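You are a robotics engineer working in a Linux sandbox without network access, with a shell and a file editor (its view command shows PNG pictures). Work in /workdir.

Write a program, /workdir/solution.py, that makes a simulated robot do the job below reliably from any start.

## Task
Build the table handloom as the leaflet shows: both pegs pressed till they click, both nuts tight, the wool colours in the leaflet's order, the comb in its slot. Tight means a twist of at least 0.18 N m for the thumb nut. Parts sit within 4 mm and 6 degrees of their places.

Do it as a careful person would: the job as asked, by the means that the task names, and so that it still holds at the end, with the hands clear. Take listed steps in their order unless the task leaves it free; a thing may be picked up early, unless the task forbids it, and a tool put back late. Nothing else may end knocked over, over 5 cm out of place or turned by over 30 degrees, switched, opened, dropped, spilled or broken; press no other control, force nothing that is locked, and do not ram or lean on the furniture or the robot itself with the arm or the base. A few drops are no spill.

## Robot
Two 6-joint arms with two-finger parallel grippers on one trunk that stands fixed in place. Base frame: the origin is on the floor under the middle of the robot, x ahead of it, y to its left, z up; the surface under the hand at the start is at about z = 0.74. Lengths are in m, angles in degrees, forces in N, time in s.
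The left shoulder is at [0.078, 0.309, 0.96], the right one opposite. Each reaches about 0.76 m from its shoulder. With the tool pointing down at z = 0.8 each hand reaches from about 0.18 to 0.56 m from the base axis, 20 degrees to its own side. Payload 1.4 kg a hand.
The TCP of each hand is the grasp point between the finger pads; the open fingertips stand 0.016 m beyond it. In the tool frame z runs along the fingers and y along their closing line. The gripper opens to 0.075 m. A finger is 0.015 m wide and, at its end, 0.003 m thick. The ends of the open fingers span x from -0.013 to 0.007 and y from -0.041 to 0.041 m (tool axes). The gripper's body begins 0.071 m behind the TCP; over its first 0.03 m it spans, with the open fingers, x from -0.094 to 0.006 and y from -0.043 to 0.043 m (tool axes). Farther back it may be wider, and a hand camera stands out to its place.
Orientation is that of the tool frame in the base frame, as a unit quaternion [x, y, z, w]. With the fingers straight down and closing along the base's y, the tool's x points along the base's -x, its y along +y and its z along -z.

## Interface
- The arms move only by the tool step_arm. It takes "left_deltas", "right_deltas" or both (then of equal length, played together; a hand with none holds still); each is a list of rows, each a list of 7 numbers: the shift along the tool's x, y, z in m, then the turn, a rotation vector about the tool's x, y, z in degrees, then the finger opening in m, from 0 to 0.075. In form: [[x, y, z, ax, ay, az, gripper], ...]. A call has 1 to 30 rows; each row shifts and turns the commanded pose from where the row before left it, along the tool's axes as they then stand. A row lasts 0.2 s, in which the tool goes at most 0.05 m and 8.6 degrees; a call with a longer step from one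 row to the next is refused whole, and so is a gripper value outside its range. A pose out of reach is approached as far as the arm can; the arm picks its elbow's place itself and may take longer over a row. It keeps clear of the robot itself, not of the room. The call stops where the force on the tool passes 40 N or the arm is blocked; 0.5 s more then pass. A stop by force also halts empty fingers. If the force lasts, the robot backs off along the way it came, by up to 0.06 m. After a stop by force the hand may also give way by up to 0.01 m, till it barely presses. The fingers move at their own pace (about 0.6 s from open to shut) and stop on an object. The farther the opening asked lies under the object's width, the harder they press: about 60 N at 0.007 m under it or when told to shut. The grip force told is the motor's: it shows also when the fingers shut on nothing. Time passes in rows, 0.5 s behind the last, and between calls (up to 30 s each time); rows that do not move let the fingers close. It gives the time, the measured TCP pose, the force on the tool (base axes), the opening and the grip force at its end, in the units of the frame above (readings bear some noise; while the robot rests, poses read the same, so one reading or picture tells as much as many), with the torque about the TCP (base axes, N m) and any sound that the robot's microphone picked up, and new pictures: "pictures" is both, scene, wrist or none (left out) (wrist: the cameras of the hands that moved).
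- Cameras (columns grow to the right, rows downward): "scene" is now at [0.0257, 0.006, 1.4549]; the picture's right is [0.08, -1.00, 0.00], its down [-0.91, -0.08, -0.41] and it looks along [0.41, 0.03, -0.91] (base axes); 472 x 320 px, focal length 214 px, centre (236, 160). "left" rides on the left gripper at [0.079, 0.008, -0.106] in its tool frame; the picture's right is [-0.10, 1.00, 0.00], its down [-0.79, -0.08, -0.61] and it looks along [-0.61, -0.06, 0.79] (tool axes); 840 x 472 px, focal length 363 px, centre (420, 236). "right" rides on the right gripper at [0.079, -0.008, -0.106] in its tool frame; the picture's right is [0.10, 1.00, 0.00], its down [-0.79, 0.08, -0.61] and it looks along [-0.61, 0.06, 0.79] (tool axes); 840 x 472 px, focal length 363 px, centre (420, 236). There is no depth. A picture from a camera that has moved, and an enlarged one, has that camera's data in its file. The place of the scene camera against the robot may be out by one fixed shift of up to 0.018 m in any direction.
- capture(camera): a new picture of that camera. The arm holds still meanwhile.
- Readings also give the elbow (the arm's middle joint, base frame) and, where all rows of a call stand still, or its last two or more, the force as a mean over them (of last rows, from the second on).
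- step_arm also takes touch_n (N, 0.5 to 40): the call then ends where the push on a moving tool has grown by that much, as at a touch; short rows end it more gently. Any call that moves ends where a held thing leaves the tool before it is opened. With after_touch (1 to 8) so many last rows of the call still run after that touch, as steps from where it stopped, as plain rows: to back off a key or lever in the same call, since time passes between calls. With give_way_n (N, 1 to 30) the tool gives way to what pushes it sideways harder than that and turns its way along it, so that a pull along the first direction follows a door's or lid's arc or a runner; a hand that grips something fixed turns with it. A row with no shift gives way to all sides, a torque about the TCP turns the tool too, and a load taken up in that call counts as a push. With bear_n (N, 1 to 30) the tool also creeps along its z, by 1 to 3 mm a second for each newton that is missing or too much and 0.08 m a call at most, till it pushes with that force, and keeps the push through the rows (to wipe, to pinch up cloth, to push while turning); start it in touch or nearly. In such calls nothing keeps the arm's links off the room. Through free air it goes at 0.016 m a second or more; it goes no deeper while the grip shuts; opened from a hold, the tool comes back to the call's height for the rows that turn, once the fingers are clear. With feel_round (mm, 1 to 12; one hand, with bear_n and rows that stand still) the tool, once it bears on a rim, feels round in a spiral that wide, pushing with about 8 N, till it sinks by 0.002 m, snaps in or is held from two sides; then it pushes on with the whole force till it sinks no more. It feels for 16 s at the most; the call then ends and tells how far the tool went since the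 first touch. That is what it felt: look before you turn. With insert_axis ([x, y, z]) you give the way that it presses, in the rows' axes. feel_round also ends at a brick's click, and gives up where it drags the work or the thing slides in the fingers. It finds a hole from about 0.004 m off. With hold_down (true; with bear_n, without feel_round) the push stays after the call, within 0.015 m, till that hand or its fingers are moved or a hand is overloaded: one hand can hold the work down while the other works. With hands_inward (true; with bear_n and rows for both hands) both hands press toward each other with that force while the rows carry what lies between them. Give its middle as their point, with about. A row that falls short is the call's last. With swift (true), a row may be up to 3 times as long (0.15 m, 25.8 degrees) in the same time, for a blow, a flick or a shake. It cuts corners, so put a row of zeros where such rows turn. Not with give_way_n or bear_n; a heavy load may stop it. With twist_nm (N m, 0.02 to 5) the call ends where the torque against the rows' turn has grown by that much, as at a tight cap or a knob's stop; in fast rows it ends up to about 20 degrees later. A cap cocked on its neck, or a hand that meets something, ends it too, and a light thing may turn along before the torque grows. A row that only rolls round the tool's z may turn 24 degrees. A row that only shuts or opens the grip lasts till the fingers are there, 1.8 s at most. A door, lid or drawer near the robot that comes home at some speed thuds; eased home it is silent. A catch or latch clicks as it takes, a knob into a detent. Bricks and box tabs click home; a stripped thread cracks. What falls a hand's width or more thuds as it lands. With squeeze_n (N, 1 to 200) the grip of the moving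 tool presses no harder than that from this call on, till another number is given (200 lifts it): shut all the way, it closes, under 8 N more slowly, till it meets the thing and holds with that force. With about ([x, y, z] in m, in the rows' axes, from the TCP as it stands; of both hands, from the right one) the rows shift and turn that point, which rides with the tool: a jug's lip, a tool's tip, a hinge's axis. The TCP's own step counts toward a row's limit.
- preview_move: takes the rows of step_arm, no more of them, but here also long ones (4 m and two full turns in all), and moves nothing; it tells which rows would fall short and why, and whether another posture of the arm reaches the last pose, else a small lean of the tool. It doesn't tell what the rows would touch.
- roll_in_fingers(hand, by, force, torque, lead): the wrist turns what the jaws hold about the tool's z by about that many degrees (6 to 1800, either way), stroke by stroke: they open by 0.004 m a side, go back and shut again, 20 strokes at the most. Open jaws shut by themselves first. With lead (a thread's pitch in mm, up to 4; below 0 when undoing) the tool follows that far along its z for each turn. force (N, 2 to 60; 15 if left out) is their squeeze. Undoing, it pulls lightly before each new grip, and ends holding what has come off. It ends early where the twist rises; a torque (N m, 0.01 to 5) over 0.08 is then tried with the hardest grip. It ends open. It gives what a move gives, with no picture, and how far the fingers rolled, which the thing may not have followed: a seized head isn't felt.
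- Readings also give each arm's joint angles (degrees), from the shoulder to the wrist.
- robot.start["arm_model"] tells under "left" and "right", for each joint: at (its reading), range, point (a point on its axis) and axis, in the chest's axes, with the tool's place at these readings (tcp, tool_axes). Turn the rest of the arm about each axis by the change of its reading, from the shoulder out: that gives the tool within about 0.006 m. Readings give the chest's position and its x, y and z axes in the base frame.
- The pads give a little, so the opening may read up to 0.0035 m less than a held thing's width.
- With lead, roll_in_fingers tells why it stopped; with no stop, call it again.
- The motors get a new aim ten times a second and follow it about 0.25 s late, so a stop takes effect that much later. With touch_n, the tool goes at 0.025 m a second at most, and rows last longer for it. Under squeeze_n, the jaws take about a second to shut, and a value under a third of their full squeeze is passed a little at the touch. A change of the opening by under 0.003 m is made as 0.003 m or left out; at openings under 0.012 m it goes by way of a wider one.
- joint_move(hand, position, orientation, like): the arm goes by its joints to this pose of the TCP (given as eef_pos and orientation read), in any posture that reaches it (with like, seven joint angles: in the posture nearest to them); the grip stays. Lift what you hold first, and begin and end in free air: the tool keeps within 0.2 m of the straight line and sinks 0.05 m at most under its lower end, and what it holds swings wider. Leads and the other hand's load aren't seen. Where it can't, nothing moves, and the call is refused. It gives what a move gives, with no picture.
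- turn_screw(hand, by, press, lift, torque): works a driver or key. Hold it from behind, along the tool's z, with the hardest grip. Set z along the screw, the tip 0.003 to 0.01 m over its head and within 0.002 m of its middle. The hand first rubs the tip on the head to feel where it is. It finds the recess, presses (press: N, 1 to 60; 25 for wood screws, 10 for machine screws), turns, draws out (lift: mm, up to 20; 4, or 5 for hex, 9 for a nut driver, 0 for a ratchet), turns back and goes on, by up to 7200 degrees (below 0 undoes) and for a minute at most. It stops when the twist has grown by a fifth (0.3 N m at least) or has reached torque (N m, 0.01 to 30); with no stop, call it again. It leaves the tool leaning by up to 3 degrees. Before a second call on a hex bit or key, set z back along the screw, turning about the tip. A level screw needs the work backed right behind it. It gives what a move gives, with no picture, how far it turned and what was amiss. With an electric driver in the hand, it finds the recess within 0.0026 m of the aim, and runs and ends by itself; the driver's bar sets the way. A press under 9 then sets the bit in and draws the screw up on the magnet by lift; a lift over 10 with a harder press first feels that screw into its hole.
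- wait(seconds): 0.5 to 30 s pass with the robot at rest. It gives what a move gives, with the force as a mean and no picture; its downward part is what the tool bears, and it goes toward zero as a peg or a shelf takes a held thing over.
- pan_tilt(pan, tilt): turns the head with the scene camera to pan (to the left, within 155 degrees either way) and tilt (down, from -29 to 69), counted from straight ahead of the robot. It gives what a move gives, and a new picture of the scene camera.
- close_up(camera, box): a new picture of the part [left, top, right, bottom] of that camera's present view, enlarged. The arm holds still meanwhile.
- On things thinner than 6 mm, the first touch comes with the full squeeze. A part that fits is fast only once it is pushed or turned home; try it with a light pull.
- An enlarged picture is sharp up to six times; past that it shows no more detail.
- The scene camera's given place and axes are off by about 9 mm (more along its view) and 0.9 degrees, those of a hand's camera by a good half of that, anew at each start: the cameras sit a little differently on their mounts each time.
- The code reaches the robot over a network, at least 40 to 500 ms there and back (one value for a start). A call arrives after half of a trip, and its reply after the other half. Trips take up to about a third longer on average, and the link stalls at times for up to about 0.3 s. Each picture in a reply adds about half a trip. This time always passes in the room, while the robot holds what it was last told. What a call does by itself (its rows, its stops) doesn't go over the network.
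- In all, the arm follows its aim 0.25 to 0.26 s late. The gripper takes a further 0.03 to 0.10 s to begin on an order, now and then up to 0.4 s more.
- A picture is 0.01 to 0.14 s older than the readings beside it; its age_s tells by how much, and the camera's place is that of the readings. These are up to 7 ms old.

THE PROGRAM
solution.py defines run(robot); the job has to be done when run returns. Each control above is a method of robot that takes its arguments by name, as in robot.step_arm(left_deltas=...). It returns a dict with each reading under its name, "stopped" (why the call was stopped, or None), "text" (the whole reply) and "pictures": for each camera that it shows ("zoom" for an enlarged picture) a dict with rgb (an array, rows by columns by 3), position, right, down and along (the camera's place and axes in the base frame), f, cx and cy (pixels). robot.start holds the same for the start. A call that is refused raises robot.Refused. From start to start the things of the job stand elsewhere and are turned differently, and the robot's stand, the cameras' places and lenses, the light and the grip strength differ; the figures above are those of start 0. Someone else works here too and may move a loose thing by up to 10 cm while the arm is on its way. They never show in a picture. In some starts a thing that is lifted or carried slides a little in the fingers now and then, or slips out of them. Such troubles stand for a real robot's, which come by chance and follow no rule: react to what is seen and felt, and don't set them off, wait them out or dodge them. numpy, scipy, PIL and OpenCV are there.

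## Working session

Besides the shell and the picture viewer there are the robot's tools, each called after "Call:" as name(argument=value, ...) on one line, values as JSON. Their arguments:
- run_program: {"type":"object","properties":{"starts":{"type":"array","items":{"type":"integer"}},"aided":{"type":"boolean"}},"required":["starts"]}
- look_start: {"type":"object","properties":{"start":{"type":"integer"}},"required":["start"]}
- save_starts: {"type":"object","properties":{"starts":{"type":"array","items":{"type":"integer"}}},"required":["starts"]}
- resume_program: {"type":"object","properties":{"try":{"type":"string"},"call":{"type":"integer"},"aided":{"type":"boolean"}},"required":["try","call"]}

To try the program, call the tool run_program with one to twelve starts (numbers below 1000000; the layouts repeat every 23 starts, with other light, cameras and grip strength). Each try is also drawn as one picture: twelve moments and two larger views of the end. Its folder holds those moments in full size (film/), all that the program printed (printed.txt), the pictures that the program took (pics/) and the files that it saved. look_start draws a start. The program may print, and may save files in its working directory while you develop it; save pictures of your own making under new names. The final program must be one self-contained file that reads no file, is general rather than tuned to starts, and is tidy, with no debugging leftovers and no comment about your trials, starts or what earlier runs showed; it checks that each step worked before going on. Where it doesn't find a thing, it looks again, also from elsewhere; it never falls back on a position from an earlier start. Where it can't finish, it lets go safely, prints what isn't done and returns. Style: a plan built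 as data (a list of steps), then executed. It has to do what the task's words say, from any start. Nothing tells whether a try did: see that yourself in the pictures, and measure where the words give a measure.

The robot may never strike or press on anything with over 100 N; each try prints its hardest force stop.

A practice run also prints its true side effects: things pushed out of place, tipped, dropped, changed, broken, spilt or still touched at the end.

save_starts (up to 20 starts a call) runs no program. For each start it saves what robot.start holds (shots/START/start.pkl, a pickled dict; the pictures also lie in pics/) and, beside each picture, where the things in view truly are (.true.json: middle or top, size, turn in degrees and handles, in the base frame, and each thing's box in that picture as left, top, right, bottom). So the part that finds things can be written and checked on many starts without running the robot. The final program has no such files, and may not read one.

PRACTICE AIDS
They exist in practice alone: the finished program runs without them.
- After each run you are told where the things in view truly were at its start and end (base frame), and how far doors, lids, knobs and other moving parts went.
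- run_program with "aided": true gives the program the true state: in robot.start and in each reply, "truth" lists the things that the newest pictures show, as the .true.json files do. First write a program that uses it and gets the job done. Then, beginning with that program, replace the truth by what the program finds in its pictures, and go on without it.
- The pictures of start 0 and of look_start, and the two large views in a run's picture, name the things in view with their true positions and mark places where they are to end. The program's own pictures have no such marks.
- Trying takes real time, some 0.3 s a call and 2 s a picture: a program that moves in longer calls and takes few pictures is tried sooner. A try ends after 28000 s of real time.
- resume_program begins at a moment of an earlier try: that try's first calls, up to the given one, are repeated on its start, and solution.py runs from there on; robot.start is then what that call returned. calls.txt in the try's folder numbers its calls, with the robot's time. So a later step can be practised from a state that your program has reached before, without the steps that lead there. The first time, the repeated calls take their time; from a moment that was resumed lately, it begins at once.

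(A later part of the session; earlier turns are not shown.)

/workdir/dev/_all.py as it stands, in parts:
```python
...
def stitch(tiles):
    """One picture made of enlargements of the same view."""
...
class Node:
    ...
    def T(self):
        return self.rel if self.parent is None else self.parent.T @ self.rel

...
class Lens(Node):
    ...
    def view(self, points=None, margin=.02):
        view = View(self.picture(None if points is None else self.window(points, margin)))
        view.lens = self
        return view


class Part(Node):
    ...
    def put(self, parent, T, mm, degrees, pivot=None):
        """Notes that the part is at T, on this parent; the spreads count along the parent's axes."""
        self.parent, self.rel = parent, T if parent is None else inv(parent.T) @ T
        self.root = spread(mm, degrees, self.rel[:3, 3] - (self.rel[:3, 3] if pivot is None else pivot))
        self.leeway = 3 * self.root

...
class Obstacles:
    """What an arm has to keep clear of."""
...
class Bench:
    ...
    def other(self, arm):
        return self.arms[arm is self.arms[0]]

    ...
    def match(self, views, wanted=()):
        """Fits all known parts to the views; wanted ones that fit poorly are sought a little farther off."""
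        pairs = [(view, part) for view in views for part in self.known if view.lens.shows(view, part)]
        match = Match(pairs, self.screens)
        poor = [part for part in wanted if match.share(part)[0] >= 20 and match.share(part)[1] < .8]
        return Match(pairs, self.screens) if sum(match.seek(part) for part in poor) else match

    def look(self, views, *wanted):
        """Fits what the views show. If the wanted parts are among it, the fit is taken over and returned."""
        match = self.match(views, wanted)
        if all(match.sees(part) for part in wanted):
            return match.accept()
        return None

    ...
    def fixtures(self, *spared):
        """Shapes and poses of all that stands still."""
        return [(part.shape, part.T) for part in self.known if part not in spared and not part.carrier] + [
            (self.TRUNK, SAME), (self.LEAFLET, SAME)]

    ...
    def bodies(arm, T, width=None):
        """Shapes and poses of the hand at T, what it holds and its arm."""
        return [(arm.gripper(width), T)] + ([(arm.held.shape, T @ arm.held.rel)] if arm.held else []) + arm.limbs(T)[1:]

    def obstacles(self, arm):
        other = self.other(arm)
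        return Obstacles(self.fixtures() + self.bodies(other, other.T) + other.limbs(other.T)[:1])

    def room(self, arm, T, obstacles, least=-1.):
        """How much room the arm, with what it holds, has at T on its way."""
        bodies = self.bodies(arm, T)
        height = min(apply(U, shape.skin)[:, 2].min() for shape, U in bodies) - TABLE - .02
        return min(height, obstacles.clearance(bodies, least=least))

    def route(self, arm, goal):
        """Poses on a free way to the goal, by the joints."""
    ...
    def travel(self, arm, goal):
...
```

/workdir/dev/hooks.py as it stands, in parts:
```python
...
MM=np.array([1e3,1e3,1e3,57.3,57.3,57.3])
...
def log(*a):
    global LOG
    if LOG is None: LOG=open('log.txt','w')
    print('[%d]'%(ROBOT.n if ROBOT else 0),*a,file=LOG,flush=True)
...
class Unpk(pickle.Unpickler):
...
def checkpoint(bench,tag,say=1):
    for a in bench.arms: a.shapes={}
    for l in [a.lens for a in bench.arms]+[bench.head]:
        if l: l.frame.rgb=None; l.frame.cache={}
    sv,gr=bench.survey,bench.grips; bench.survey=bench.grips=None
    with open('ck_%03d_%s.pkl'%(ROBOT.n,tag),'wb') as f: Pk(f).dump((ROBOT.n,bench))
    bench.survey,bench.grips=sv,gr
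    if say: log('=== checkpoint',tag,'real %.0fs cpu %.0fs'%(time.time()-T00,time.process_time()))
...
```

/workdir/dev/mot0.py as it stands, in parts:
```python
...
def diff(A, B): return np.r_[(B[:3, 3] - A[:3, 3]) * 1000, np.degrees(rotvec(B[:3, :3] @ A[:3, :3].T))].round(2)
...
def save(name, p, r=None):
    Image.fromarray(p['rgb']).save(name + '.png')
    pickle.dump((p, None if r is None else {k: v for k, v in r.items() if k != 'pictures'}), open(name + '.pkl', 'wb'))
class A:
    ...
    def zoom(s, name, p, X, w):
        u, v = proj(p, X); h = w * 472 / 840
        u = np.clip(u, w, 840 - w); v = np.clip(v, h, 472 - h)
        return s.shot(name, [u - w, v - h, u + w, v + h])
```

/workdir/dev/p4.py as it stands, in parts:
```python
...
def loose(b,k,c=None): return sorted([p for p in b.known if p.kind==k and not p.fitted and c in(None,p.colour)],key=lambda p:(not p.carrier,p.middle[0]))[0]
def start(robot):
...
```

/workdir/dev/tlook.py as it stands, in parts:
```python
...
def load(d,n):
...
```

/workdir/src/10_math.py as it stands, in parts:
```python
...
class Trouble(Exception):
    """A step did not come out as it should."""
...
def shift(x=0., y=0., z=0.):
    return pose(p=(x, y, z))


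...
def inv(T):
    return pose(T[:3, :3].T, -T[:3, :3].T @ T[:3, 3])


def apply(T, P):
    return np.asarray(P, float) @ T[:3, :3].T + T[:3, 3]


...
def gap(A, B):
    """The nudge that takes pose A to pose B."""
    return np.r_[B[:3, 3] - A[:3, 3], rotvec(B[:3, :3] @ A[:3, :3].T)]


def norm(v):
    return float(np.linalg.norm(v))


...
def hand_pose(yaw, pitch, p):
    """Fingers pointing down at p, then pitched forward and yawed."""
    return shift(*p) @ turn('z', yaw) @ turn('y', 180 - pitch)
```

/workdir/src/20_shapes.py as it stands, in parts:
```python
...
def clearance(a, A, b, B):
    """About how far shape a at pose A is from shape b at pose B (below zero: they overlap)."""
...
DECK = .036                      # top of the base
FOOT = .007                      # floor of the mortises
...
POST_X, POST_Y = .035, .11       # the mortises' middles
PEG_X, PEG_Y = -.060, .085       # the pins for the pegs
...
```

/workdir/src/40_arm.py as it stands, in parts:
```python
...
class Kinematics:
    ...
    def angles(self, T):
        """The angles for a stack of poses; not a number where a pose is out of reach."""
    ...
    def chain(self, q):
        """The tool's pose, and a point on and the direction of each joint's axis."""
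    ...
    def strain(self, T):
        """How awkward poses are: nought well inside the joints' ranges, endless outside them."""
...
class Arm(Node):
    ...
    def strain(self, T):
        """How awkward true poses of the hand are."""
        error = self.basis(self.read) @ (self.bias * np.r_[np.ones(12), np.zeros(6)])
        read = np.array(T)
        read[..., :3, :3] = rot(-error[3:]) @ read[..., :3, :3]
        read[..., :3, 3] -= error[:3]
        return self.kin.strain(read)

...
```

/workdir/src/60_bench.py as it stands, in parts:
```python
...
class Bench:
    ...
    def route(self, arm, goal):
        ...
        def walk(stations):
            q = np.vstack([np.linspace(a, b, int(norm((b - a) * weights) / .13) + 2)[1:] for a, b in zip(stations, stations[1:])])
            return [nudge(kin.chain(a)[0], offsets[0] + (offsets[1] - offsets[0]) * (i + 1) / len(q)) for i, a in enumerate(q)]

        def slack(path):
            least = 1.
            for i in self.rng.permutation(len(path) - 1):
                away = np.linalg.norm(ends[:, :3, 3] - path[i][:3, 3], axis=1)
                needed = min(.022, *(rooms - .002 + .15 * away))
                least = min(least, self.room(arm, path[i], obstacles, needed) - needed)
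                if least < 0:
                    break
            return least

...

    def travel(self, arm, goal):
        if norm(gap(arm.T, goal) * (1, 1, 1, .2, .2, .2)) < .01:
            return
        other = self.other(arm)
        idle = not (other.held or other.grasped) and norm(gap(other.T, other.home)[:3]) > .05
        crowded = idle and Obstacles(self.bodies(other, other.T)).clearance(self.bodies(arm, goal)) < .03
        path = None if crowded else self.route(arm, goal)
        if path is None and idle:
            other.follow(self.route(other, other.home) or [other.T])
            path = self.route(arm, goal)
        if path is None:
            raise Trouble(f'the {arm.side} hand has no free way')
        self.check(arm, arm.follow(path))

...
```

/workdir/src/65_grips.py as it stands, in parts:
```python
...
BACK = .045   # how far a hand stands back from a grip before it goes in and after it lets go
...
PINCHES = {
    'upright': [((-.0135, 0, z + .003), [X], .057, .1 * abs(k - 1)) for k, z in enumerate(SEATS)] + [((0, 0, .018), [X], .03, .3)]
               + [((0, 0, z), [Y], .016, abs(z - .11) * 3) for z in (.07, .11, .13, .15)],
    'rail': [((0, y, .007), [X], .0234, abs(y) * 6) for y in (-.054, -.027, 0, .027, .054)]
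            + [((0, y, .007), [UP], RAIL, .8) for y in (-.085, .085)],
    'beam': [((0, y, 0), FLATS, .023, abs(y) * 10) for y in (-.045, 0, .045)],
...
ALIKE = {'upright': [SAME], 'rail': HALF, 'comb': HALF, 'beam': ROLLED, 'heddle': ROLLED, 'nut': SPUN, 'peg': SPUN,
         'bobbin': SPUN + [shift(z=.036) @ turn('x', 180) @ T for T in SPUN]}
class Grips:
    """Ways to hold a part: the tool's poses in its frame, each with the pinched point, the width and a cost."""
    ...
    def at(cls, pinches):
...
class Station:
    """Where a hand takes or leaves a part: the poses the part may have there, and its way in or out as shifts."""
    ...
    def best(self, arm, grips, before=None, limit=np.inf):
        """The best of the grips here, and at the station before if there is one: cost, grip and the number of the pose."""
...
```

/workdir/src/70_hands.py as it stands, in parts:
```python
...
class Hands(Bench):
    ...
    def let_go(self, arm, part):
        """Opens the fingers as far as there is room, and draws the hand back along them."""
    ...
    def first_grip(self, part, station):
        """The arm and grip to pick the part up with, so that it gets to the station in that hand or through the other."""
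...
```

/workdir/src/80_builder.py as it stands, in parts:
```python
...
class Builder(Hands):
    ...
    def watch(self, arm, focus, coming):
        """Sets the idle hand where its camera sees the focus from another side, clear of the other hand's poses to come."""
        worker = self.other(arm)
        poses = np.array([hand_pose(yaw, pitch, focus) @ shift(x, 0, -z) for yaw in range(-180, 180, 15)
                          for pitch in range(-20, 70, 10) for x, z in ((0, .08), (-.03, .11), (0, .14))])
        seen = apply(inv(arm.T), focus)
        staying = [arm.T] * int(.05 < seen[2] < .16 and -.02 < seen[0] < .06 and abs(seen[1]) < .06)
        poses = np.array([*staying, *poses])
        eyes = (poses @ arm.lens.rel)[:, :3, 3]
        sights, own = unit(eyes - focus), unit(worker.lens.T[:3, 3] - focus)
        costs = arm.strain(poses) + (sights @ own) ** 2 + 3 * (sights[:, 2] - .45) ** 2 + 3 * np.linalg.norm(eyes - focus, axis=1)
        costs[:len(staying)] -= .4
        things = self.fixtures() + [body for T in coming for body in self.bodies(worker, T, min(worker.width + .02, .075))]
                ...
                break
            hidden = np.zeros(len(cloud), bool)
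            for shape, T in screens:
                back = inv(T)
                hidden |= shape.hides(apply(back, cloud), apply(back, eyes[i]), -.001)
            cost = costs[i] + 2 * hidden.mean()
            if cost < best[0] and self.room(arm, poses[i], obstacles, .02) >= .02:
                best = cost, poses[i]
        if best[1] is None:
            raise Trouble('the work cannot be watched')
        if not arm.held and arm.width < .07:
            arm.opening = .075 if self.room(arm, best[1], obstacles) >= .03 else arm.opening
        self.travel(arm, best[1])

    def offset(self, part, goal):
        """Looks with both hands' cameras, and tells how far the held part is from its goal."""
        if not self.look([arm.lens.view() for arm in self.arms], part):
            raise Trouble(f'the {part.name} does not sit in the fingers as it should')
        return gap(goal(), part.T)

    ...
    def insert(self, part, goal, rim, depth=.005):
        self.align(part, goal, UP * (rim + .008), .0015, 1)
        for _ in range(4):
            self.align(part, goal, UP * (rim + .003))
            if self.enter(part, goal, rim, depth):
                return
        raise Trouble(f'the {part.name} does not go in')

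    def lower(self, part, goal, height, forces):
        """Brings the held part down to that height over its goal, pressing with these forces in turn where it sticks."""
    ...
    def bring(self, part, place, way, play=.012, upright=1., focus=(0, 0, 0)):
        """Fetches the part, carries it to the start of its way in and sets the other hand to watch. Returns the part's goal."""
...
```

```bash
cd /workdir && cat dev/hooks.py dev/build.py dev/p4.py dev/p5.py dev/tlook.py dev/lib.py; nproc; free -g
```

```text
# ================================================================ development hooks
import pickle, base64, zlib, time, os, sys, traceback
np.set_printoptions(precision=1,suppress=True,linewidth=200)
MM=np.array([1e3,1e3,1e3,57.3,57.3,57.3])
class Counter:
    def __init__(s,robot,n=0): s.r,s.n,s.start,s.Refused=robot,n,robot.start,robot.Refused; s.truth={}
    def __getattr__(s,k):
        if k.startswith('__'): raise AttributeError(k)
        f=getattr(s.r,k)
        def call(*a,**kw):
            if k!='preview_move': s.n+=1
            try: r=f(*a,**kw)
            except s.Refused as e:
                log('REFUSED',k,str(e)[:300]); raise
            opts={a:b for a,b in kw.items() if 'deltas' not in a and a!='box'}
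            if k in('step_arm','roll_in_fingers') and (opts or r['stopped']) or 'sound' in r['text'] or 'heard' in r['text']:
                log('  call',s.n,k,opts,'|',' / '.join(l for l in r['text'].split('\n') if not l.startswith(('left_','right_','left joints','right joints','chest','head pan','pictures','clock')))[:400])
            s.last=r
            return r
        return call
ROBOT=None; LOG=None; T00=time.time()
def log(*a):
    global LOG
    if LOG is None: LOG=open('log.txt','w')
    print('[%d]'%(ROBOT.n if ROBOT else 0),*a,file=LOG,flush=True)
class Pk(pickle.Pickler):
    def persistent_id(s,o):
        if isinstance(o,Counter): return 'robot'
        if isinstance(o,Shape):
            for k,v in SHAPES.items():
                if v is o: return 'shape:'+k
        if isinstance(o,type) and globals().get(o.__name__) is o: return 'class:'+o.__name__
class Unpk(pickle.Unpickler):
    def persistent_load(s,i): return ROBOT if i=='robot' else SHAPES[i[6:]] if i.startswith('shape:') else globals()[i[6:]]
def checkpoint(bench,tag,say=1):
    for a in bench.arms: a.shapes={}
    for l in [a.lens for a in bench.arms]+[bench.head]:
        if l: l.frame.rgb=None; l.frame.cache={}
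    sv,gr=bench.survey,bench.grips; bench.survey=bench.grips=None
    with open('ck_%03d_%s.pkl'%(ROBOT.n,tag),'wb') as f: Pk(f).dump((ROBOT.n,bench))
    bench.survey,bench.grips=sv,gr
    if say: log('=== checkpoint',tag,'real %.0fs cpu %.0fs'%(time.time()-T00,time.process_time()))
def restore(robot):
    global ROBOT
    ROBOT=Counter(robot)
    if not CHECKPOINT: return None
    import io
    ROBOT.n,bench=Unpk(io.BytesIO(zlib.decompress(base64.b64decode(CHECKPOINT)))).load()
    bench.grips={kind: Grips.at(p) for kind,p in PINCHES.items()}
    return bench
_look=Bench.look
def look(self,views,*wanted):
    before={n:n.rel for n in self.arms+self.known}
    name='%03d'%ROBOT.n
    if SAVE_VIEWS:
        pickle.dump([dict(png=cv2.imencode('.png',v.rgb)[1],f=v.f,c=v.c,lens=v.lens.name) for v in views],open('v%s.pkl'%name,'wb')); checkpoint(self,'look',0)
    m=self.match(views,wanted); ok=all(m.sees(p) for p in wanted)
    if m.pairs: overlay(m,'o%s.jpg'%name)
    if ok: m.accept()
    log('look',name,[v.lens.name for v in views],'OK' if ok else 'FAILED','|',' '.join('%s:%s=%d/%.2f'%(v.lens.name[0],p.name.split()[0],*q) for (v,p),q in zip(m.pairs,m.quality) if q[0]>=15 and (p in wanted or p.carrier or p is self.base or q[1]<.7)))
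    if ok: log('     ',' '.join('%s%s'%(getattr(n,'side',None) or n.name.split()[0],gap(T,n.rel)*MM) for n,T in before.items() if n in m.nodes and (n in wanted or n in self.arms or n.carrier or n is self.base)))
    return m if ok else None
Bench.look=look
SAVE_VIEWS=True

def lg(arm,tag=''):
    log('   ',tag,arm.side,'read-aim',gap(arm.aim,arm.read)*MM,'F',arm.force,'w %.1f'%(arm.width*1e3))
"""usage: build.py [checkpoint.pkl] [extra dev files...]  -> solution.py"""
import glob,sys,base64,zlib
src=''.join(open(f).read() for f in sorted(glob.glob('/workdir/src/*.py')))
args=sys.argv[1:]
if args:
    ck=[a for a in args if a.endswith('.pkl')]
    src+='\nCHECKPOINT=%r\n'%(base64.b64encode(zlib.compress(open(ck[0],'rb').read())).decode() if ck else '')
    for f in ['/workdir/dev/draw.py','/workdir/dev/hooks.py']+[a for a in args if a.endswith('.py')]: src+='\n'+open(f).read()
open('/workdir/solution.py','w').write(src.rstrip()+'\n')
compile(src,'solution.py','exec')
KIT=[('base',),('heddle',)]+[('bobbin',c) for c in 'red blue green yellow black cream'.split()]+[(k,) for k in 'beam beam rail upright upright comb nut nut peg peg'.split()]
def loose(b,k,c=None): return sorted([p for p in b.known if p.kind==k and not p.fitted and c in(None,p.colour)],key=lambda p:(not p.carrier,p.middle[0]))[0]
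def start(robot):
    b=restore(robot)
    if b is None:
        b=Builder(ROBOT,KIT)
        b.take_stock(b.parts)
        log([p.name for p in b.parts if p.rel is None])
        for a in b.arms: b.know_hand(a)
        log('parking',b.parking()[:3,3]*1000)
        b.draw_base()
        log('base',b.base.T[:3,3]*1000, np.degrees(rotvec(b.base.T[:3,:3])))
        checkpoint(b,'base')
    return b
def run(robot):
    b=start(robot)
    p=loose(b,'upright')
    goal=b.bring(p,lambda:b.base.T@shift(POST_X,POST_Y,FOOT),[(0,0,.04)])
    e=b.align(p,lambda:shift(z=.035)@goal()); log('aligned',e*MM)
    checkpoint(b,'hover')
def release(b,p,parent):
    arm=p.carrier; p.put(parent,p.T,.5,.6); p.fitted=True
    b.let_go(arm,p)
    b.look([a.lens.view() for a in b.arms],p)
def upright(b,k):
    p=loose(b,'upright')
    goal=b.bring(p,lambda:b.base.T@shift(POST_X,k*POST_Y,FOOT),[(0,0,.04)])
    b.insert(p,goal,DECK-FOOT)
    assert b.lower(p,goal,0,(2,4,7))
    release(b,p,b.base); log('upright',gap(goal(),p.T)*MM)
    checkpoint(b,'upright')
def peg(b,k):
    p=loose(b,'peg')
    goal=b.bring(p,lambda:b.base.T@shift(PEG_X,k*PEG_Y,DECK),[(0,0,.03)],upright=10)
    checkpoint(b,'pegheld')
    b.insert(p,goal,.018)
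    b.lower(p,goal,0,(3,6,10,15,20,25,30))
    release(b,p,b.base); log('peg',gap(goal(),p.T)*MM)
    checkpoint(b,'peg')
def run(robot):
    b=start(robot)
    upright(b,1); upright(b,-1); peg(b,1); peg(b,-1)
"""replays saved looks: tlook.py run_dir [numbers]"""
exec(open('/workdir/dev/lib.py').read()); CHECKPOINT=''
exec(open('/workdir/dev/draw.py').read()); exec(open('/workdir/dev/hooks.py').read())
def load(d,n):
    n,b=Unpk(open(glob.glob(f'{d}/ck_{n:03d}_look.pkl')[0],'rb')).load()
    lenses={l.name:l for l in [a.lens for a in b.arms]+[b.head]}
    views=[]
    for e in pickle.load(open(f'{d}/v{n:03d}.pkl','rb')):
        v=View.__new__(View); v.rgb=e['rgb'] if 'rgb' in e else cv2.imdecode(e['png'],1); v.f,v.c,v.lens=e['f'],e['c'],lenses[e['lens']]; v.size=np.array(v.rgb.shape[1::-1]); v.cache={}; views.append(v)
    for p in b.known:
        if not hasattr(p,'leeway'): p.lay(p.T)
    return b,views
if __name__=='__main__':
  d=sys.argv[1]
  for n in list(map(int,sys.argv[2:])) or sorted(int(f[-7:-4]) for f in glob.glob(d+'/v???.pkl')):
    b,views=load(d,n); t=time.time(); before={p:p.rel for p in b.known}
    m=b.match(views); overlay(m,f'v/o{n:03d}.jpg')
    print(n,'%.1fs'%(time.time()-t),' '.join('%s:%s=%d/%.2f'%(v.lens.name[0],p.name.split()[0],*q) for (v,p),q in zip(m.pairs,m.quality) if q[0]>=15),'|',[(p.name,gap(T,p.rel)*MM) for p,T in before.items() if T is not p.rel])
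import glob, pickle, sys, time, os
_src=''.join(open(f).read() for f in sorted(glob.glob('/workdir/src/*.py')))
exec(compile(_src,'/workdir/dev/_all.py','exec')); open('/workdir/dev/_all.py','w').write(_src)
np.set_printoptions(precision=2,suppress=True,linewidth=170)
class Fake:
    def __init__(s,n): s.start=pickle.load(open(f'/workdir/shots/{n}/start.pkl','rb'))
2
               total        used        free      shared  buff/cache   available
Mem:               3           0           3           0           0           3
Swap:              0           0           0
```

```bash
cd /workdir && ls runs | tail -8; ls runs/018_start0 | head -60; ls v | tail -30; cat dev/draw.py; cat dev/mont.py 2>/dev/null || cat mont.py
```

```text
013_start1
014_start0
014_start1
015_start1
016_start1
017_start1
018_start0
018_start1
calls.txt
ck_011_look.pkl
ck_013_look.pkl
ck_015_look.pkl
ck_019_look.pkl
ck_025_look.pkl
ck_027_look.pkl
ck_035_look.pkl
ck_037_look.pkl
ck_052_base.pkl
ck_052_look.pkl
ck_056_look.pkl
ck_058_look.pkl
ck_065_look.pkl
ck_072_look.pkl
ck_075_look.pkl
ck_083_look.pkl
ck_090_look.pkl
ck_094_look.pkl
ck_096_look.pkl
ck_104_look.pkl
ck_112_look.pkl
ck_120_look.pkl
ck_123_look.pkl
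ck_127_look.pkl
ck_132_look.pkl
ck_132_upright.pkl
ck_135_look.pkl
ck_138_look.pkl
ck_144_look.pkl
ck_153_look.pkl
ck_156_look.pkl
ck_164_look.pkl
film
film.png
log.txt
o011.jpg
o013.jpg
o015.jpg
o019.jpg
o025.jpg
o027.jpg
o035.jpg
o037.jpg
o052.jpg
o056.jpg
o058.jpg
o065.jpg
o072.jpg
o075.jpg
o083.jpg
o090.jpg
o094.jpg
o096.jpg
o104.jpg
o112.jpg
o120.jpg
o123.jpg
o127.jpg
o132.jpg
o8.png
o8_0.png
o8_1.png
o9.png
o_l0.png
o_l0z.png
o_l1.png
o_l1z.png
o_l2.png
o_l2z.png
o_l3z.png
o_l4z.png
o_l5.png
o_l5z.png
o_la.png
o_lb.png
o_lc.png
o_r0.png
o_r0z.png
o_r1z.png
o_r2.png
o_r2z.png
o_ra.png
o_s1.png
o_s2.png
o_s3.png
o_s4.png
o_s5.png
o_s6.png
o_s7.png
def overlay(m, path=None, scale=1., x=None):
    """draws a Match (before or after accept) on its views"""
    from PIL import Image
    views=list(dict.fromkeys(v for v,_ in m.pairs)); ims={}
    if not views: return
    for v in views:
        ims[v]=cv2.resize(v.rgb,None,fx=scale,fy=scale,interpolation=cv2.INTER_CUBIC).copy()
    x=m.x if x is None else x
    edges=m.fit.edges(x)
    for (v,p),(uv,normal,_) in zip(m.pairs,m.fit.project(x,edges)):
        if len(uv)<3: continue
        d,s=v.find_edges(uv,normal,2)
        for q,ok in zip(uv,(np.abs(d)<1.2)&(s>.015)):
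            c=tuple(int(round(((a+.5)*scale-.5)*8)) for a in q)
            cv2.circle(ims[v],c,7,(0,255,0) if ok else (255,0,255),-1,cv2.LINE_AA,3)
    ims=list(ims.values())
    out=np.zeros((max(i.shape[0] for i in ims),sum(i.shape[1] for i in ims),3),np.uint8); k=0
    for i in ims: out[:i.shape[0],k:k+i.shape[1]]=i; k+=i.shape[1]
    if path: Image.fromarray(out).save(path,quality=88)
    return out
import sys
from PIL import Image
# usage: mont.py out cols scale files...
out, cols, scale = sys.argv[1], int(sys.argv[2]), float(sys.argv[3])
ims = [Image.open(f).convert('RGB') for f in sys.argv[4:]]
ims = [i.resize((int(i.width*scale), int(i.height*scale)), Image.LANCZOS) for i in ims]
w = max(i.width for i in ims); h = max(i.height for i in ims)
rows = (len(ims)+cols-1)//cols
M = Image.new('RGB', (w*cols, h*rows))
for k, i in enumerate(ims): M.paste(i, ((k%cols)*w, (k//cols)*h))
M.save(out)
```

View /workdir/start0/pics/000_scene.png

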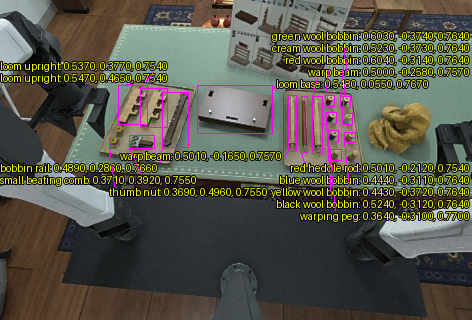

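```bash
cd /workdir && ls runs/018_start0/film; tail -12 runs/018_start0/log.txt | cut -c1-260; tail -5 runs/018_start0/calls.txt | cut -c1-200; ls runs/018_start0/ | grep -v -e '^o' -e '^ck' -e '^v'
```

```text
00_0s.png
01_29s.png
02_47s.png
03_62s.png
04_82s.png
05_102s.png
06_124s.png
07_153s.png
08_188s.png
09_209s.png
10_256s.png
11_300s.png
[138] look 138 ['left'] OK | l:upright=268/0.96
[138]       left[-0.3  1.6 -0.6 -0.  -0.1  0. ] upright[ 0.2 -0.   0.1  0.  -0.  -0.2]
[142]   call 142 step_arm {'squeeze_n': 60} | 
[144] look 144 ['left'] OK | l:upright=252/0.94
[144]       left[-0.1 -0.2 -0.1 -0.   0.3 -0. ] upright[-0.2 -0.1  0.4  0.1 -0.  -0.1]
[153] look 153 ['right', 'left'] OK | r:upright=214/0.90 l:base=65/0.92 l:upright=252/0.90
[153]       left[ 0.4  1.2 -2.5  0.3  0.2  0.1] right[ 1.4 -0.4  0.5  0.4  0.1 -0.4] base[-0.1 -0.  -0.   0.  -0.   0.1] upright[ 0.  -0.   0.1 -0.2 -0.   0.1]
[156] look 156 ['right', 'left'] OK | r:upright=270/0.90 l:base=65/0.94 l:upright=238/0.91
[156]       left[ 0.4  0.1  0.5  0.1  0.  -0.1] right[-0.  -0.3  0.1 -0.   0.1  0.1] base[-0.1  0.  -0.   0.  -0.  -0. ] upright[-0.   0.   0.1 -0.  -0.   0. ]
[160]   call 160 step_arm {'squeeze_n': 60} | 
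[164] look 164 ['left', 'right'] OK | l:base=63/0.90 l:upright=225/0.96 r:upright=236/0.89
[164]       left[-1.1 -1.  -0.1 -0.   0.  -0.1] right[ 0.5  0.3 -0.4  0.   0.  -0. ] base[ 0.1 -0.   0.  -0.   0.   0.1] upright[ 0.4  0.5 -0.5 -0.2  0.2  0.1]
162 290.7 s step_arm
163 290.9 s capture
164 291.2 s capture
165 298.5 s step_arm
166 300.1 s step_arm
calls.txt
film
film.png
log.txt
pics
printed.txt
solution.py
```

View /workdir/runs/018_start0/film.png

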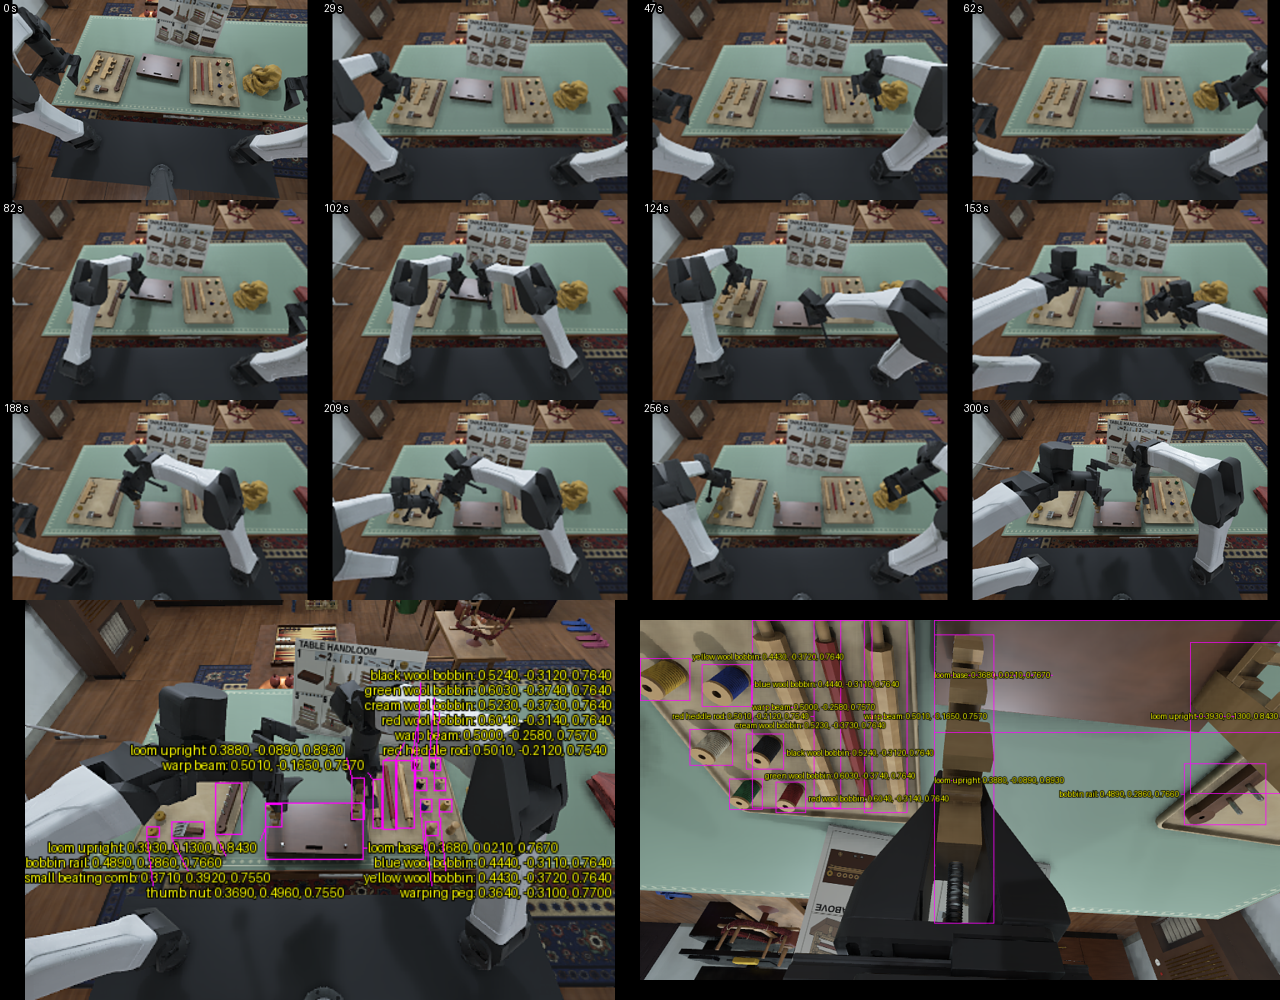

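```bash
cd /workdir && grep checkpoint runs/018_start*/log.txt; cat > dev/tw.py <<'EOF'
__name__='x'; exec(open('/workdir/dev/tlook.py').read())
import collections
b,views=load('runs/018_start0',164)
p=[p for p in b.known if p.carrier][0]; worker=p.carrier; arm=b.other(worker)
place=b.base.T@shift(POST_X,-POST_Y,FOOT)
coming=[shift(*w)@place@inv(p.rel) for w in [(0,0,.04),(0,0,0)]]; coming.append(coming[-1]@shift(z=-BACK))
focus=apply(shift(z=.04)@place,(0,0,0))
print(worker.side,coming[0])
poses=np.array([hand_pose(yaw,pitch,focus)@shift(x,0,-z) for yaw in range(-180,180,15) for pitch in range(-20,90,10) for x,z in ((0,.08),(-.03,.11),(0,.14),(0,.2),(.03,.26))])
keys=[(yaw,pitch,x,z) for yaw in range(-180,180,15) for pitch in range(-20,90,10) for x,z in ((0,.08),(-.03,.11),(0,.14),(0,.2),(.03,.26))]
st=arm.strain(poses)
things=b.fixtures()+[body for T in coming for body in b.bodies(worker,T,min(worker.width+.02,.075))]
ob=Obstacles(things)
for i in np.flatnonzero(np.isfinite(st)):
    r=b.room(arm,poses[i],ob)
    if r>.01: print(keys[i],'%.2f %.3f'%(st[i],r))
EOF
python dev/tw.py
```

```text
runs/018_start0/log.txt:[52] === checkpoint base real 66s cpu 21s
runs/018_start0/log.txt:[132] === checkpoint upright real 137s cpu 28s
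runs/018_start1/log.txt:[52] === checkpoint base real 65s cpu 20s
runs/018_start1/log.txt:[115] === checkpoint upright real 126s cpu 27s
right [[-1.   0.   0.2  0.4]
 [ 0.   1.  -0.  -0.1]
 [-0.2  0.  -1.   0.9]
 [ 0.   0.   0.   1. ]]
(-120, 50, 0, 0.14) 0.32 0.013
(-105, 30, 0.03, 0.26) 0.70 0.030
(-105, 40, 0, 0.2) 0.00 0.029
(-105, 40, 0.03, 0.26) 0.07 0.020
(-105, 50, 0, 0.14) 0.00 0.010
(-90, 30, 0.03, 0.26) 0.00 0.030
(-90, 40, 0, 0.2) 0.00 0.028
(-90, 40, 0.03, 0.26) 0.00 0.030
(-90, 50, 0, 0.2) 0.00 0.011
(-90, 50, 0.03, 0.26) 0.00 0.015
(-75, 30, 0.03, 0.26) 0.00 0.030
(-75, 40, 0, 0.2) 0.00 0.030
(-75, 40, 0.03, 0.26) 0.00 0.024
(-60, 30, 0.03, 0.26) 0.00 0.023
(-60, 40, 0, 0.2) 0.00 0.022
(-60, 40, 0.03, 0.26) 0.00 0.030
(-60, 50, 0, 0.14) 0.00 0.012
(-60, 50, 0, 0.2) 0.00 0.030
(-60, 50, 0.03, 0.26) 0.03 0.030
(-60, 60, -0.03, 0.11) 0.00 0.014
(-60, 60, 0, 0.14) 0.06 0.013
(-60, 60, 0, 0.2) 0.21 0.021
(-60, 60, 0.03, 0.26) 0.52 0.030
(-60, 70, 0, 0.2) 0.71 0.021
(-45, 30, 0.03, 0.26) 0.00 0.014
(-45, 40, 0.03, 0.26) 0.00 0.011
(-45, 50, 0, 0.2) 0.00 0.011
(-45, 60, 0, 0.14) 0.09 0.012
(-45, 70, -0.03, 0.11) 0.10 0.011
```

```bash
cd /workdir && ls runs | tr '\n' ' '; ls shots | tr '\n' ' '; ls runs/018_start1/pics | head -12; ls runs/006_start5/pics 2>/dev/null | head -20
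```

```text
002_start1 003_start0 004_start0 005_start0 006_start0 007_start0 007_start2 008_start0 009_start0 009_start1 009_start10 009_start11 009_start2 009_start3 009_start4 009_start5 009_start6 009_start7 009_start8 009_start9 010_start0 011_start0 011_start9 012_start4 012_start8 012_start9 013_start0 013_start1 014_start0 014_start1 015_start1 016_start1 017_start1 018_start0 018_start1 0 1 10 11 2 3 4 5 6 7 8 9 000_left.json
000_left.png
000_right.json
000_right.png
000_scene.json
000_scene.png
004_scene.json
004_scene.png
005_zoom.json
005_zoom.png
006_zoom.json
006_zoom.png
```

```bash
cd /workdir && ls runs/009_start5/ runs/009_start5/pics | tr '\n' ' '; cat > dev/tl.py <<'EOF'
exec(open('/workdir/dev/lib.py').read())
import json
from PIL import Image
ims=[]
for s in range(12):
    d=f'runs/009_start{s}/pics'
    tiles=[]
    for f in sorted(glob.glob(d+'/*zoom.png')):
        j=json.load(open(f[:-3]+'json'))
        if s==0 and not tiles: print(j)
        tiles.append(dict(rgb=np.array(Image.open(f).convert('RGB')),f=j['f'],cx=j['cx'],cy=j['cy']))
    im=stitch(tiles)['rgb']; h,w=im.shape[:2]
    Image.fromarray(im[:170,w//2-300:w//2+300]).save(f'v/lf{s:02d}.png')
EOF
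python dev/tl.py; python mont.py v/lf.png 2 1 v/lf??.png
```

```text
runs/009_start5/: calls.txt film film.png pics printed.txt solution.py survey.pkl  runs/009_start5/pics: 000_left.json 000_left.png 000_right.json 000_right.png 000_scene.json 000_scene.png 003_scene.json 003_scene.png 004_zoom.json 004_zoom.png 005_zoom.json 005_zoom.png 006_zoom.json 006_zoom.png 007_zoom.json 007_zoom.png 008_zoom.json 008_zoom.png 009_zoom.json 009_zoom.png {'position': [0.039, -0.0001, 1.4657], 'right': [-0.0009, -1.0, 0.0], 'down': [-0.8491, 0.0007, -0.5282], 'along': [0.5282, -0.0005, -0.8491], 'f': 750.1, 'cx': 632.2, 'cy': 152.0, 'age_s': 0.101}
```

View /workdir/v/lf.png

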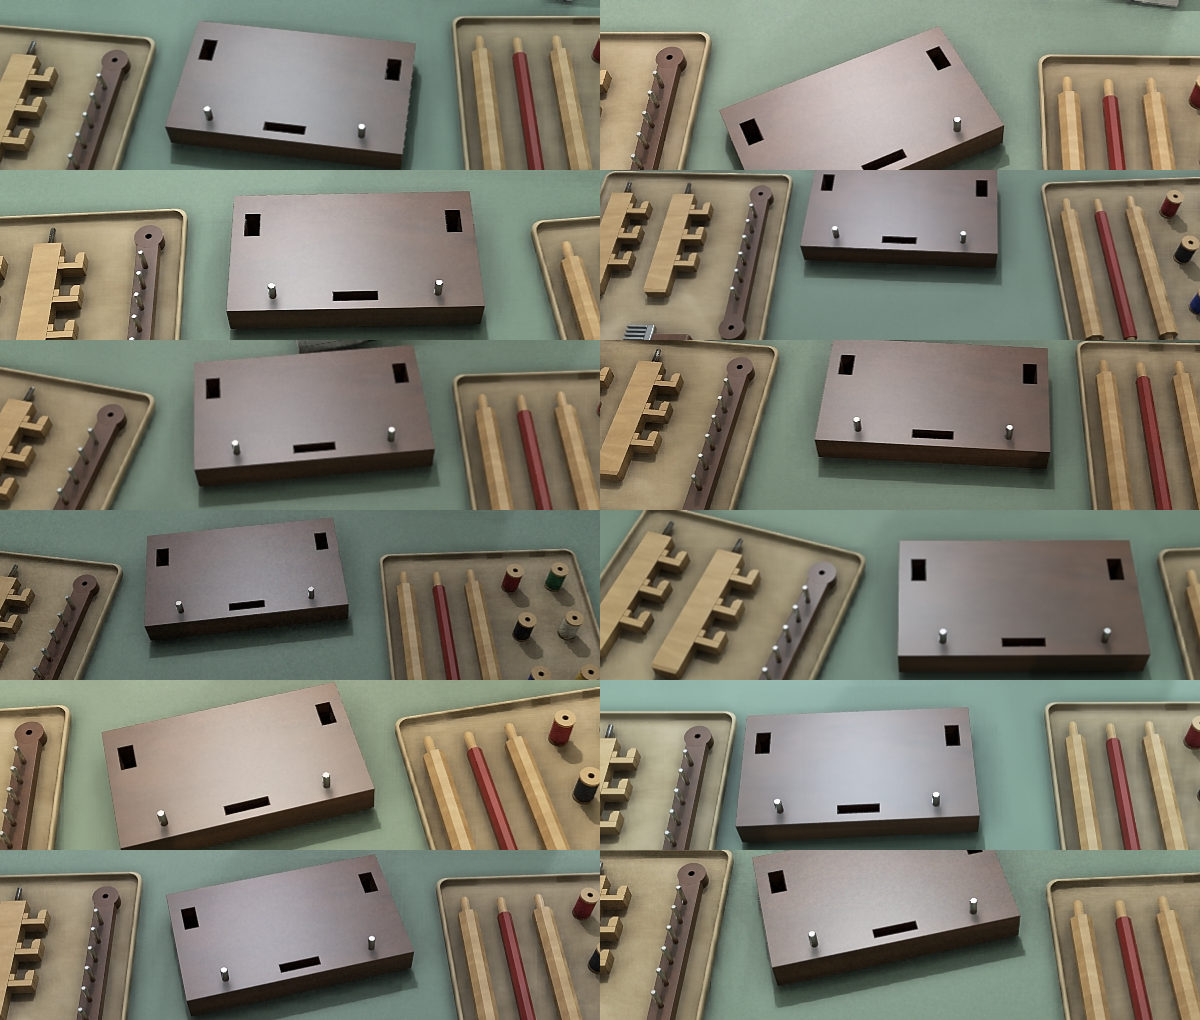

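```bash
cd /workdir && python - <<'EOF'
import re
s=open('src/80_builder.py').read()
s=s.replace("""for pitch in range(-20, 70, 10) for x, z in ((0, .08), (-.03, .11), (0, .14))])""",
"""for pitch in range(-20, 80, 10) for x, z in ((0, .08), (-.03, .11), (0, .14), (0, .2), (.02, .26))])""")
s=s.replace("""        if best[1] is None:
            raise Trouble('the work cannot be watched')
        if not arm.held and arm.width < .07:
            arm.opening = .075 if self.room(arm, best[1], obstacles) >= .03 else arm.opening
        self.travel(arm, best[1])
""","""        self.focus = focus
        if best[1] is not None and self.room(arm, best[1], obstacles) >= .03:
            arm.opening = .075
        self.travel(arm, arm.home if best[1] is None else best[1])

    def views(self, part):
        \"\"\"What the cameras see of the work in hand.\"\"\"
        near = [arm for arm in self.arms if norm(arm.T[:3, 3] - self.focus) < .3]
        return [arm.lens.view(self.focus[None], .1) for arm in near] + [self.head.view(np.vstack([part.points, self.focus]))]
""")
s=s.replace("""        \"\"\"Looks with both hands' cameras, and tells how far the held part is from its goal.\"\"\"
        if not self.look([arm.lens.view() for arm in self.arms], part):""","""        \"\"\"Looks, and tells how far the part is from its goal.\"\"\"
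        if not self.look(self.views(part), part):""")
open('src/80_builder.py','w').write(s)
EOF
cat > dev/p5.py <<'EOF'
def release(b,p,parent):
    arm=p.carrier; p.put(parent,p.T,.5,.6); p.fitted=True
    b.let_go(arm,p)
    b.look(b.views(p),p)
def upright(b,k):
    p=loose(b,'upright')
    goal=b.bring(p,lambda:b.base.T@shift(POST_X,k*POST_Y,FOOT),[(0,0,.04)])
    b.insert(p,goal,DECK-FOOT)
    assert b.lower(p,goal,0,(2,4,7))
    release(b,p,b.base); log('upright',gap(goal(),p.T)*MM)
    checkpoint(b,'upright')
def peg(b,k):
    p=loose(b,'peg')
    goal=b.bring(p,lambda:b.base.T@shift(PEG_X,k*PEG_Y,DECK),[(0,0,.03)],upright=10)
    checkpoint(b,'pegheld')
    b.insert(p,goal,.018)
    b.lower(p,goal,0,(3,6,10,15,20,25,30))
    release(b,p,b.base); log('peg',gap(goal(),p.T)*MM)
    checkpoint(b,'peg')
def run(robot):
    try:
        b=start(robot)
        upright(b,-1); peg(b,1); peg(b,-1)
    except Exception:
        log(traceback.format_exc()); print(traceback.format_exc()[-300:])
EOF
python dev/build.py runs/018_start0/ck_132_upright.pkl dev/p4.py dev/p5.py
```

```text
(no output)
```

Call:
resume_program(try="018_start0", call=132, aided=true)

```text
start 0: the program ran to its end; ended at 347 s after 73 calls; force stops 0; side effects: none; picture: runs/019_start0/film.png
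truly, at the start (base frame, m): loom base middle [0.548, 0.055, 0.767], turned -99.0 degrees; warp beam middle [0.501, -0.165, 0.757], turned -1.0 degrees; red heddle rod middle [0.501, -0.212, 0.754], turned -1.0 degrees; warp beam middle [0.5, -0.258, 0.757], turned -1.0 degrees; loom upright middle [0.547, 0.465, 0.754], turned -93.0 degrees; loom upright middle [0.537, 0.377, 0.754], turned -93.0 degrees; bobbin rail middle [0.489, 0.286, 0.766], turned -7.0 degrees; red wool bobbin middle [0.604, -0.314, 0.764], turned -91.0 degrees; blue wool bobbin middle [0.444, -0.311, 0.764], turned -91.0 degrees; cream wool bobbin middle [0.523, -0.373, 0.764], turned -91.0 degrees; green wool bobbin middle [0.603, -0.374, 0.764], turned -91.0 degrees; yellow wool bobbin middle [0.443, -0.372, 0.764], turned -91.0 degrees; black wool bobbin middle [0.524, -0.312, 0.764], turned -91.0 degrees; small beating comb middle [0.371, 0.392, 0.755], turned 173.0 degrees; warping peg middle [0.364, -0.31, 0.77], turned -91.0 degrees; thumb nut middle [0.369, 0.496, 0.755], turned -97.0 degrees
truly, at the end (base frame, m): loom base middle [0.368, 0.021, 0.767], turned -92.0 degrees; warp beam middle [0.501, -0.165, 0.757], turned -1.0 degrees; red heddle rod middle [0.501, -0.212, 0.754], turned -1.0 degrees; warp beam middle [0.5, -0.258, 0.757], turned -1.0 degrees; loom upright middle [0.386, -0.09, 0.843], turned -92.0 degrees; loom upright middle [0.393, 0.13, 0.843], turned -92.0 degrees; bobbin rail middle [0.489, 0.286, 0.766], turned -7.0 degrees; red wool bobbin middle [0.604, -0.314, 0.764], turned -91.0 degrees; blue wool bobbin middle [0.444, -0.311, 0.764], turned -91.0 degrees; cream wool bobbin middle [0.523, -0.373, 0.764], turned -91.0 degrees; green wool bobbin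 middle [0.603, -0.374, 0.764], turned -91.0 degrees; yellow wool bobbin middle [0.443, -0.372, 0.764], turned -91.0 degrees; black wool bobbin middle [0.524, -0.312, 0.764], turned -91.0 degrees; small beating comb middle [0.371, 0.392, 0.755], turned 173.0 degrees; warping peg middle [0.364, -0.31, 0.77], turned -91.0 degrees; thumb nut middle [0.369, 0.496, 0.755], turned -97.0 degrees
^^^^^
  File "solution.py", line 1393, in reach
    self.travel(arm, part.T @ G @ shift(z=-BACK))
    ~~~~~~~~~~~^^^^^^^^^^^^^^^^^^^^^^^^^^^^^^^^^^
  File "solution.py", line 1240, in travel
    raise Trouble(f'the {arm.side} hand has no free way')
<run_path>.Trouble: the right hand has no free way
```

```bash
cd /workdir && cat > lg <<'EOF'
#!/bin/bash
# usage: lg run [from-call] [to-call]
awk -v a=${2:-0} -v b=${3:-99999} '{ if (match($0,/^\[[0-9]+\]/)) n=substr($0,2,RLENGTH-2)+0; if (n>=a && n<=b) print }' runs/$1*/log.txt | grep -vE '^\[[0-9]+\] +(left|right|base|upright|peg|nut|rail|beam|heddle|comb|red|blue|cream|green|yellow|black)\[' | grep -v squeeze_n | cut -c1-${W:-220}
EOF
chmod +x lg; ./lg 019 164 | tail -40
```

```text
[165] look 165 ['left', 'right'] OK | l:base=65/0.85 l:upright=228/0.95 r:upright=257/0.94
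[171] look 171 ['left', 'right', 'scene'] OK | l:base=153/0.92 l:upright=231/0.87 r:base=35/1.00 r:upright=236/0.84 s:base=47/1.00
[175] look 175 ['left', 'right', 'scene'] OK | l:base=133/0.90 l:upright=236/0.90 r:base=35/1.00 r:upright=244/0.88 s:base=36/1.00
[178] look 178 ['left', 'right', 'scene'] OK | l:base=131/0.92 l:upright=236/0.88 r:base=35/1.00 r:upright=244/0.86 s:base=36/1.00
[182] look 182 ['left', 'right', 'scene'] OK | l:base=130/0.88 l:upright=237/0.88 r:base=36/1.00 r:upright=244/0.86 s:base=22/1.00
[188] look 188 ['left', 'right', 'scene'] OK | l:base=128/0.95 l:upright=242/0.90 r:base=36/1.00 r:upright=245/0.87 s:base=21/1.00
[192] look 192 ['left', 'right', 'scene'] OK | l:base=111/0.91 l:upright=236/0.92 r:base=36/1.00 r:upright=246/0.88 s:base=19/1.00
[192]       enter [-0.5  0.2 25.2 -0.1 -0.   0.2] 0.6
[197] look 197 ['left', 'right', 'scene'] OK | l:base=98/0.92 l:upright=261/0.89 r:base=37/1.00 r:upright=253/0.89 s:base=19/1.00
[197]       lower [-0.3 -0.6 -0.8 -0.3  0.1  0.1] 2 [ 0.7 -2.2  0.5]
[203] look 203 ['left', 'right', 'scene'] OK | l:base=113/0.82 l:upright=294/0.88 r:base=38/1.00 r:upright=273/0.89 s:base=38/1.00 s:upright=66/0.77
[203] upright [ 0.  -0.2 -0.6 -0.1  0.   0.3]
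[203] === checkpoint upright real 169s cpu 11s
[205] Traceback (most recent call last):
  File "solution.py", line 1835, in run
    upright(b,-1); peg(b,1); peg(b,-1)
                   ~~~^^^^^
  File "solution.py", line 1826, in peg
    goal=b.bring(p,lambda:b.base.T@shift(PEG_X,k*PEG_Y,DECK),[(0,0,.03)],upright=10)
  File "solution.py", line 1692, in bring
    turned = alike[self.fetch(part, station)]
                   ~~~~~~~~~~^^^^^^^^^^^^^^^
  File "solution.py", line 1514, in fetch
    self.pick(arm, part, grip)
    ~~~~~~~~~^^^^^^^^^^^^^^^^^
  File "solution.py", line 1427, in pick
    self.take(arm, part, grip)
    ~~~~~~~~~^^^^^^^^^^^^^^^^^
  File "solution.py", line 1417, in take
    self.reach(arm, part, grip)
    ~~~~~~~~~~^^^^^^^^^^^^^^^^^
  File "solution.py", line 1393, in reach
    self.travel(arm, part.T @ G @ shift(z=-BACK))
    ~~~~~~~~~~~^^^^^^^^^^^^^^^^^^^^^^^^^^^^^^^^^^
  File "solution.py", line 1240, in travel
    raise Trouble(f'the {arm.side} hand has no free way')
<run_path>.Trouble: the right hand has no free way
```

```bash
cd /workdir && cat > dev/tr.py <<'EOF'
__name__='x'; exec(open('/workdir/dev/tlook.py').read()); exec(open('/workdir/dev/p4.py').read())
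def ck(f):
    n,b=Unpk(open(f,'rb')).load(); b.grips={kind: Grips.at(p) for kind,p in PINCHES.items()}; return b
b=ck('runs/019_start0/ck_203_upright.pkl')
p=loose(b,'peg'); place=b.base.T@shift(PEG_X,PEG_Y,DECK)
st=Station(b,p,[place@T for T in ALIKE['peg']],[(0,0,.03)],.012,10)
arm,grip=b.first_grip(p,st)
np.set_printoptions(precision=3)
goal=p.T@grip.G[0]@shift(z=-BACK)
print(arm.side,p.T[:3,3]); print(arm.T); print(goal); print(np.degrees(arm.kin.angles(np.array([arm.read,goal]))))
o=b.other(arm); print(o.T)
ob=b.obstacles(arm); print(b.room(arm,arm.T,ob),b.room(arm,goal,ob))
for shape,T in b.bodies(arm,arm.T):
    print([(i,round(clearance(shape,T,*e),3)) for i,e in enumerate(ob.entries) if clearance(shape,T,*e)<.025])
t=time.time(); r=b.route(arm,goal); print(r is None,time.time()-t)
print(st.best(arm,grip)[::2])
EOF
python dev/tr.py
```

```text
right [ 0.376 -0.375  0.746]
[[-0.987  0.024  0.157  0.403]
 [ 0.023  1.    -0.013 -0.092]
 [-0.158 -0.009 -0.987  0.92 ]
 [ 0.     0.     0.     1.   ]]
[[ 0.     1.    -0.002  0.376]
 [ 1.    -0.    -0.001 -0.375]
 [-0.001 -0.002 -1.     0.815]
 [ 0.     0.     0.     1.   ]]
[[ 28.534  30.992  78.165  66.323   0.148  28.655]
 [-20.55   24.832 113.846  41.404  -0.108  69.452]]
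[[ 0.208  0.963 -0.169  0.443]
 [ 0.739 -0.268 -0.618  0.031]
 [-0.641  0.003 -0.767  0.942]
 [ 0.     0.     0.     1.   ]]
0.013877492440299486 0.010615762499999877
[(12, np.float64(0.014))]
[]
[]
[(20, np.float64(0.023))]
True 0.9107167720794678
(np.float64(0.28045843297126416), np.int64(16))
```

```bash
cd /workdir && python - <<'EOF'
s=open('src/60_bench.py').read()
a=s.index("        def slack(path):"); b=s.index("    def travel(")
s=s[:a]+'''        def free(path, margin):
            for i in self.rng.permutation(len(path) - 1):
                away = np.linalg.norm(ends[:, :3, 3] - path[i][:3, 3], axis=1)
                needed = min(margin, *(rooms - .002 + .15 * away))
                if self.room(arm, path[i], obstacles, needed) < needed:
                    return False
            return True

        def detour(scatter):
            """Up to two poses beside the straight way, with or without drawing back along the fingers at its ends."""
            shares = np.sort(self.rng.choice([0, .3, .5, .7, 1], self.rng.choice(3, p=(.1, .4, .5)), False))
            vias = [shift(*self.rng.normal((-.03, .01 * arm.sign, .05), scatter)) @ kin.chain(q0 + (q1 - q0) * s)[0] for s in shares]
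            first, last = ([kin.chain(q)[0] @ shift(z=-self.rng.uniform(.02, .07))] * self.rng.integers(2) for q in (q0, q1))
            return np.array(first + vias + last).reshape(-1, 4, 4)

        for count, scatter, margin in ((150, .045, .022), (300, .08, .022), (400, .06, .012)):
            detours = [detour(scatter) for _ in range(count)]
            ways = [[q0, q1]] + [[q0, *kin.angles(vias), q1] for vias in detours if len(vias) and np.isfinite(kin.strain(vias)).all()]
            for stations in sorted(ways, key=lambda w: np.linalg.norm(np.diff(w, axis=0) * weights, axis=1).sum()):
                path = walk(stations)
                if free(path, margin):
                    return path
        return None

'''+s[b:]
open('src/60_bench.py','w').write(s)
EOF
python dev/tr.py | tail -2; sed -i 's/upright(b,-1); peg(b,1)/peg(b,1)/' dev/p5.py; python dev/build.py runs/019_start0/ck_203_upright.pkl dev/p4.py dev/p5.py
```

```text
False 3.051661968231201
(np.float64(0.28045843297126416), np.int64(16))
```

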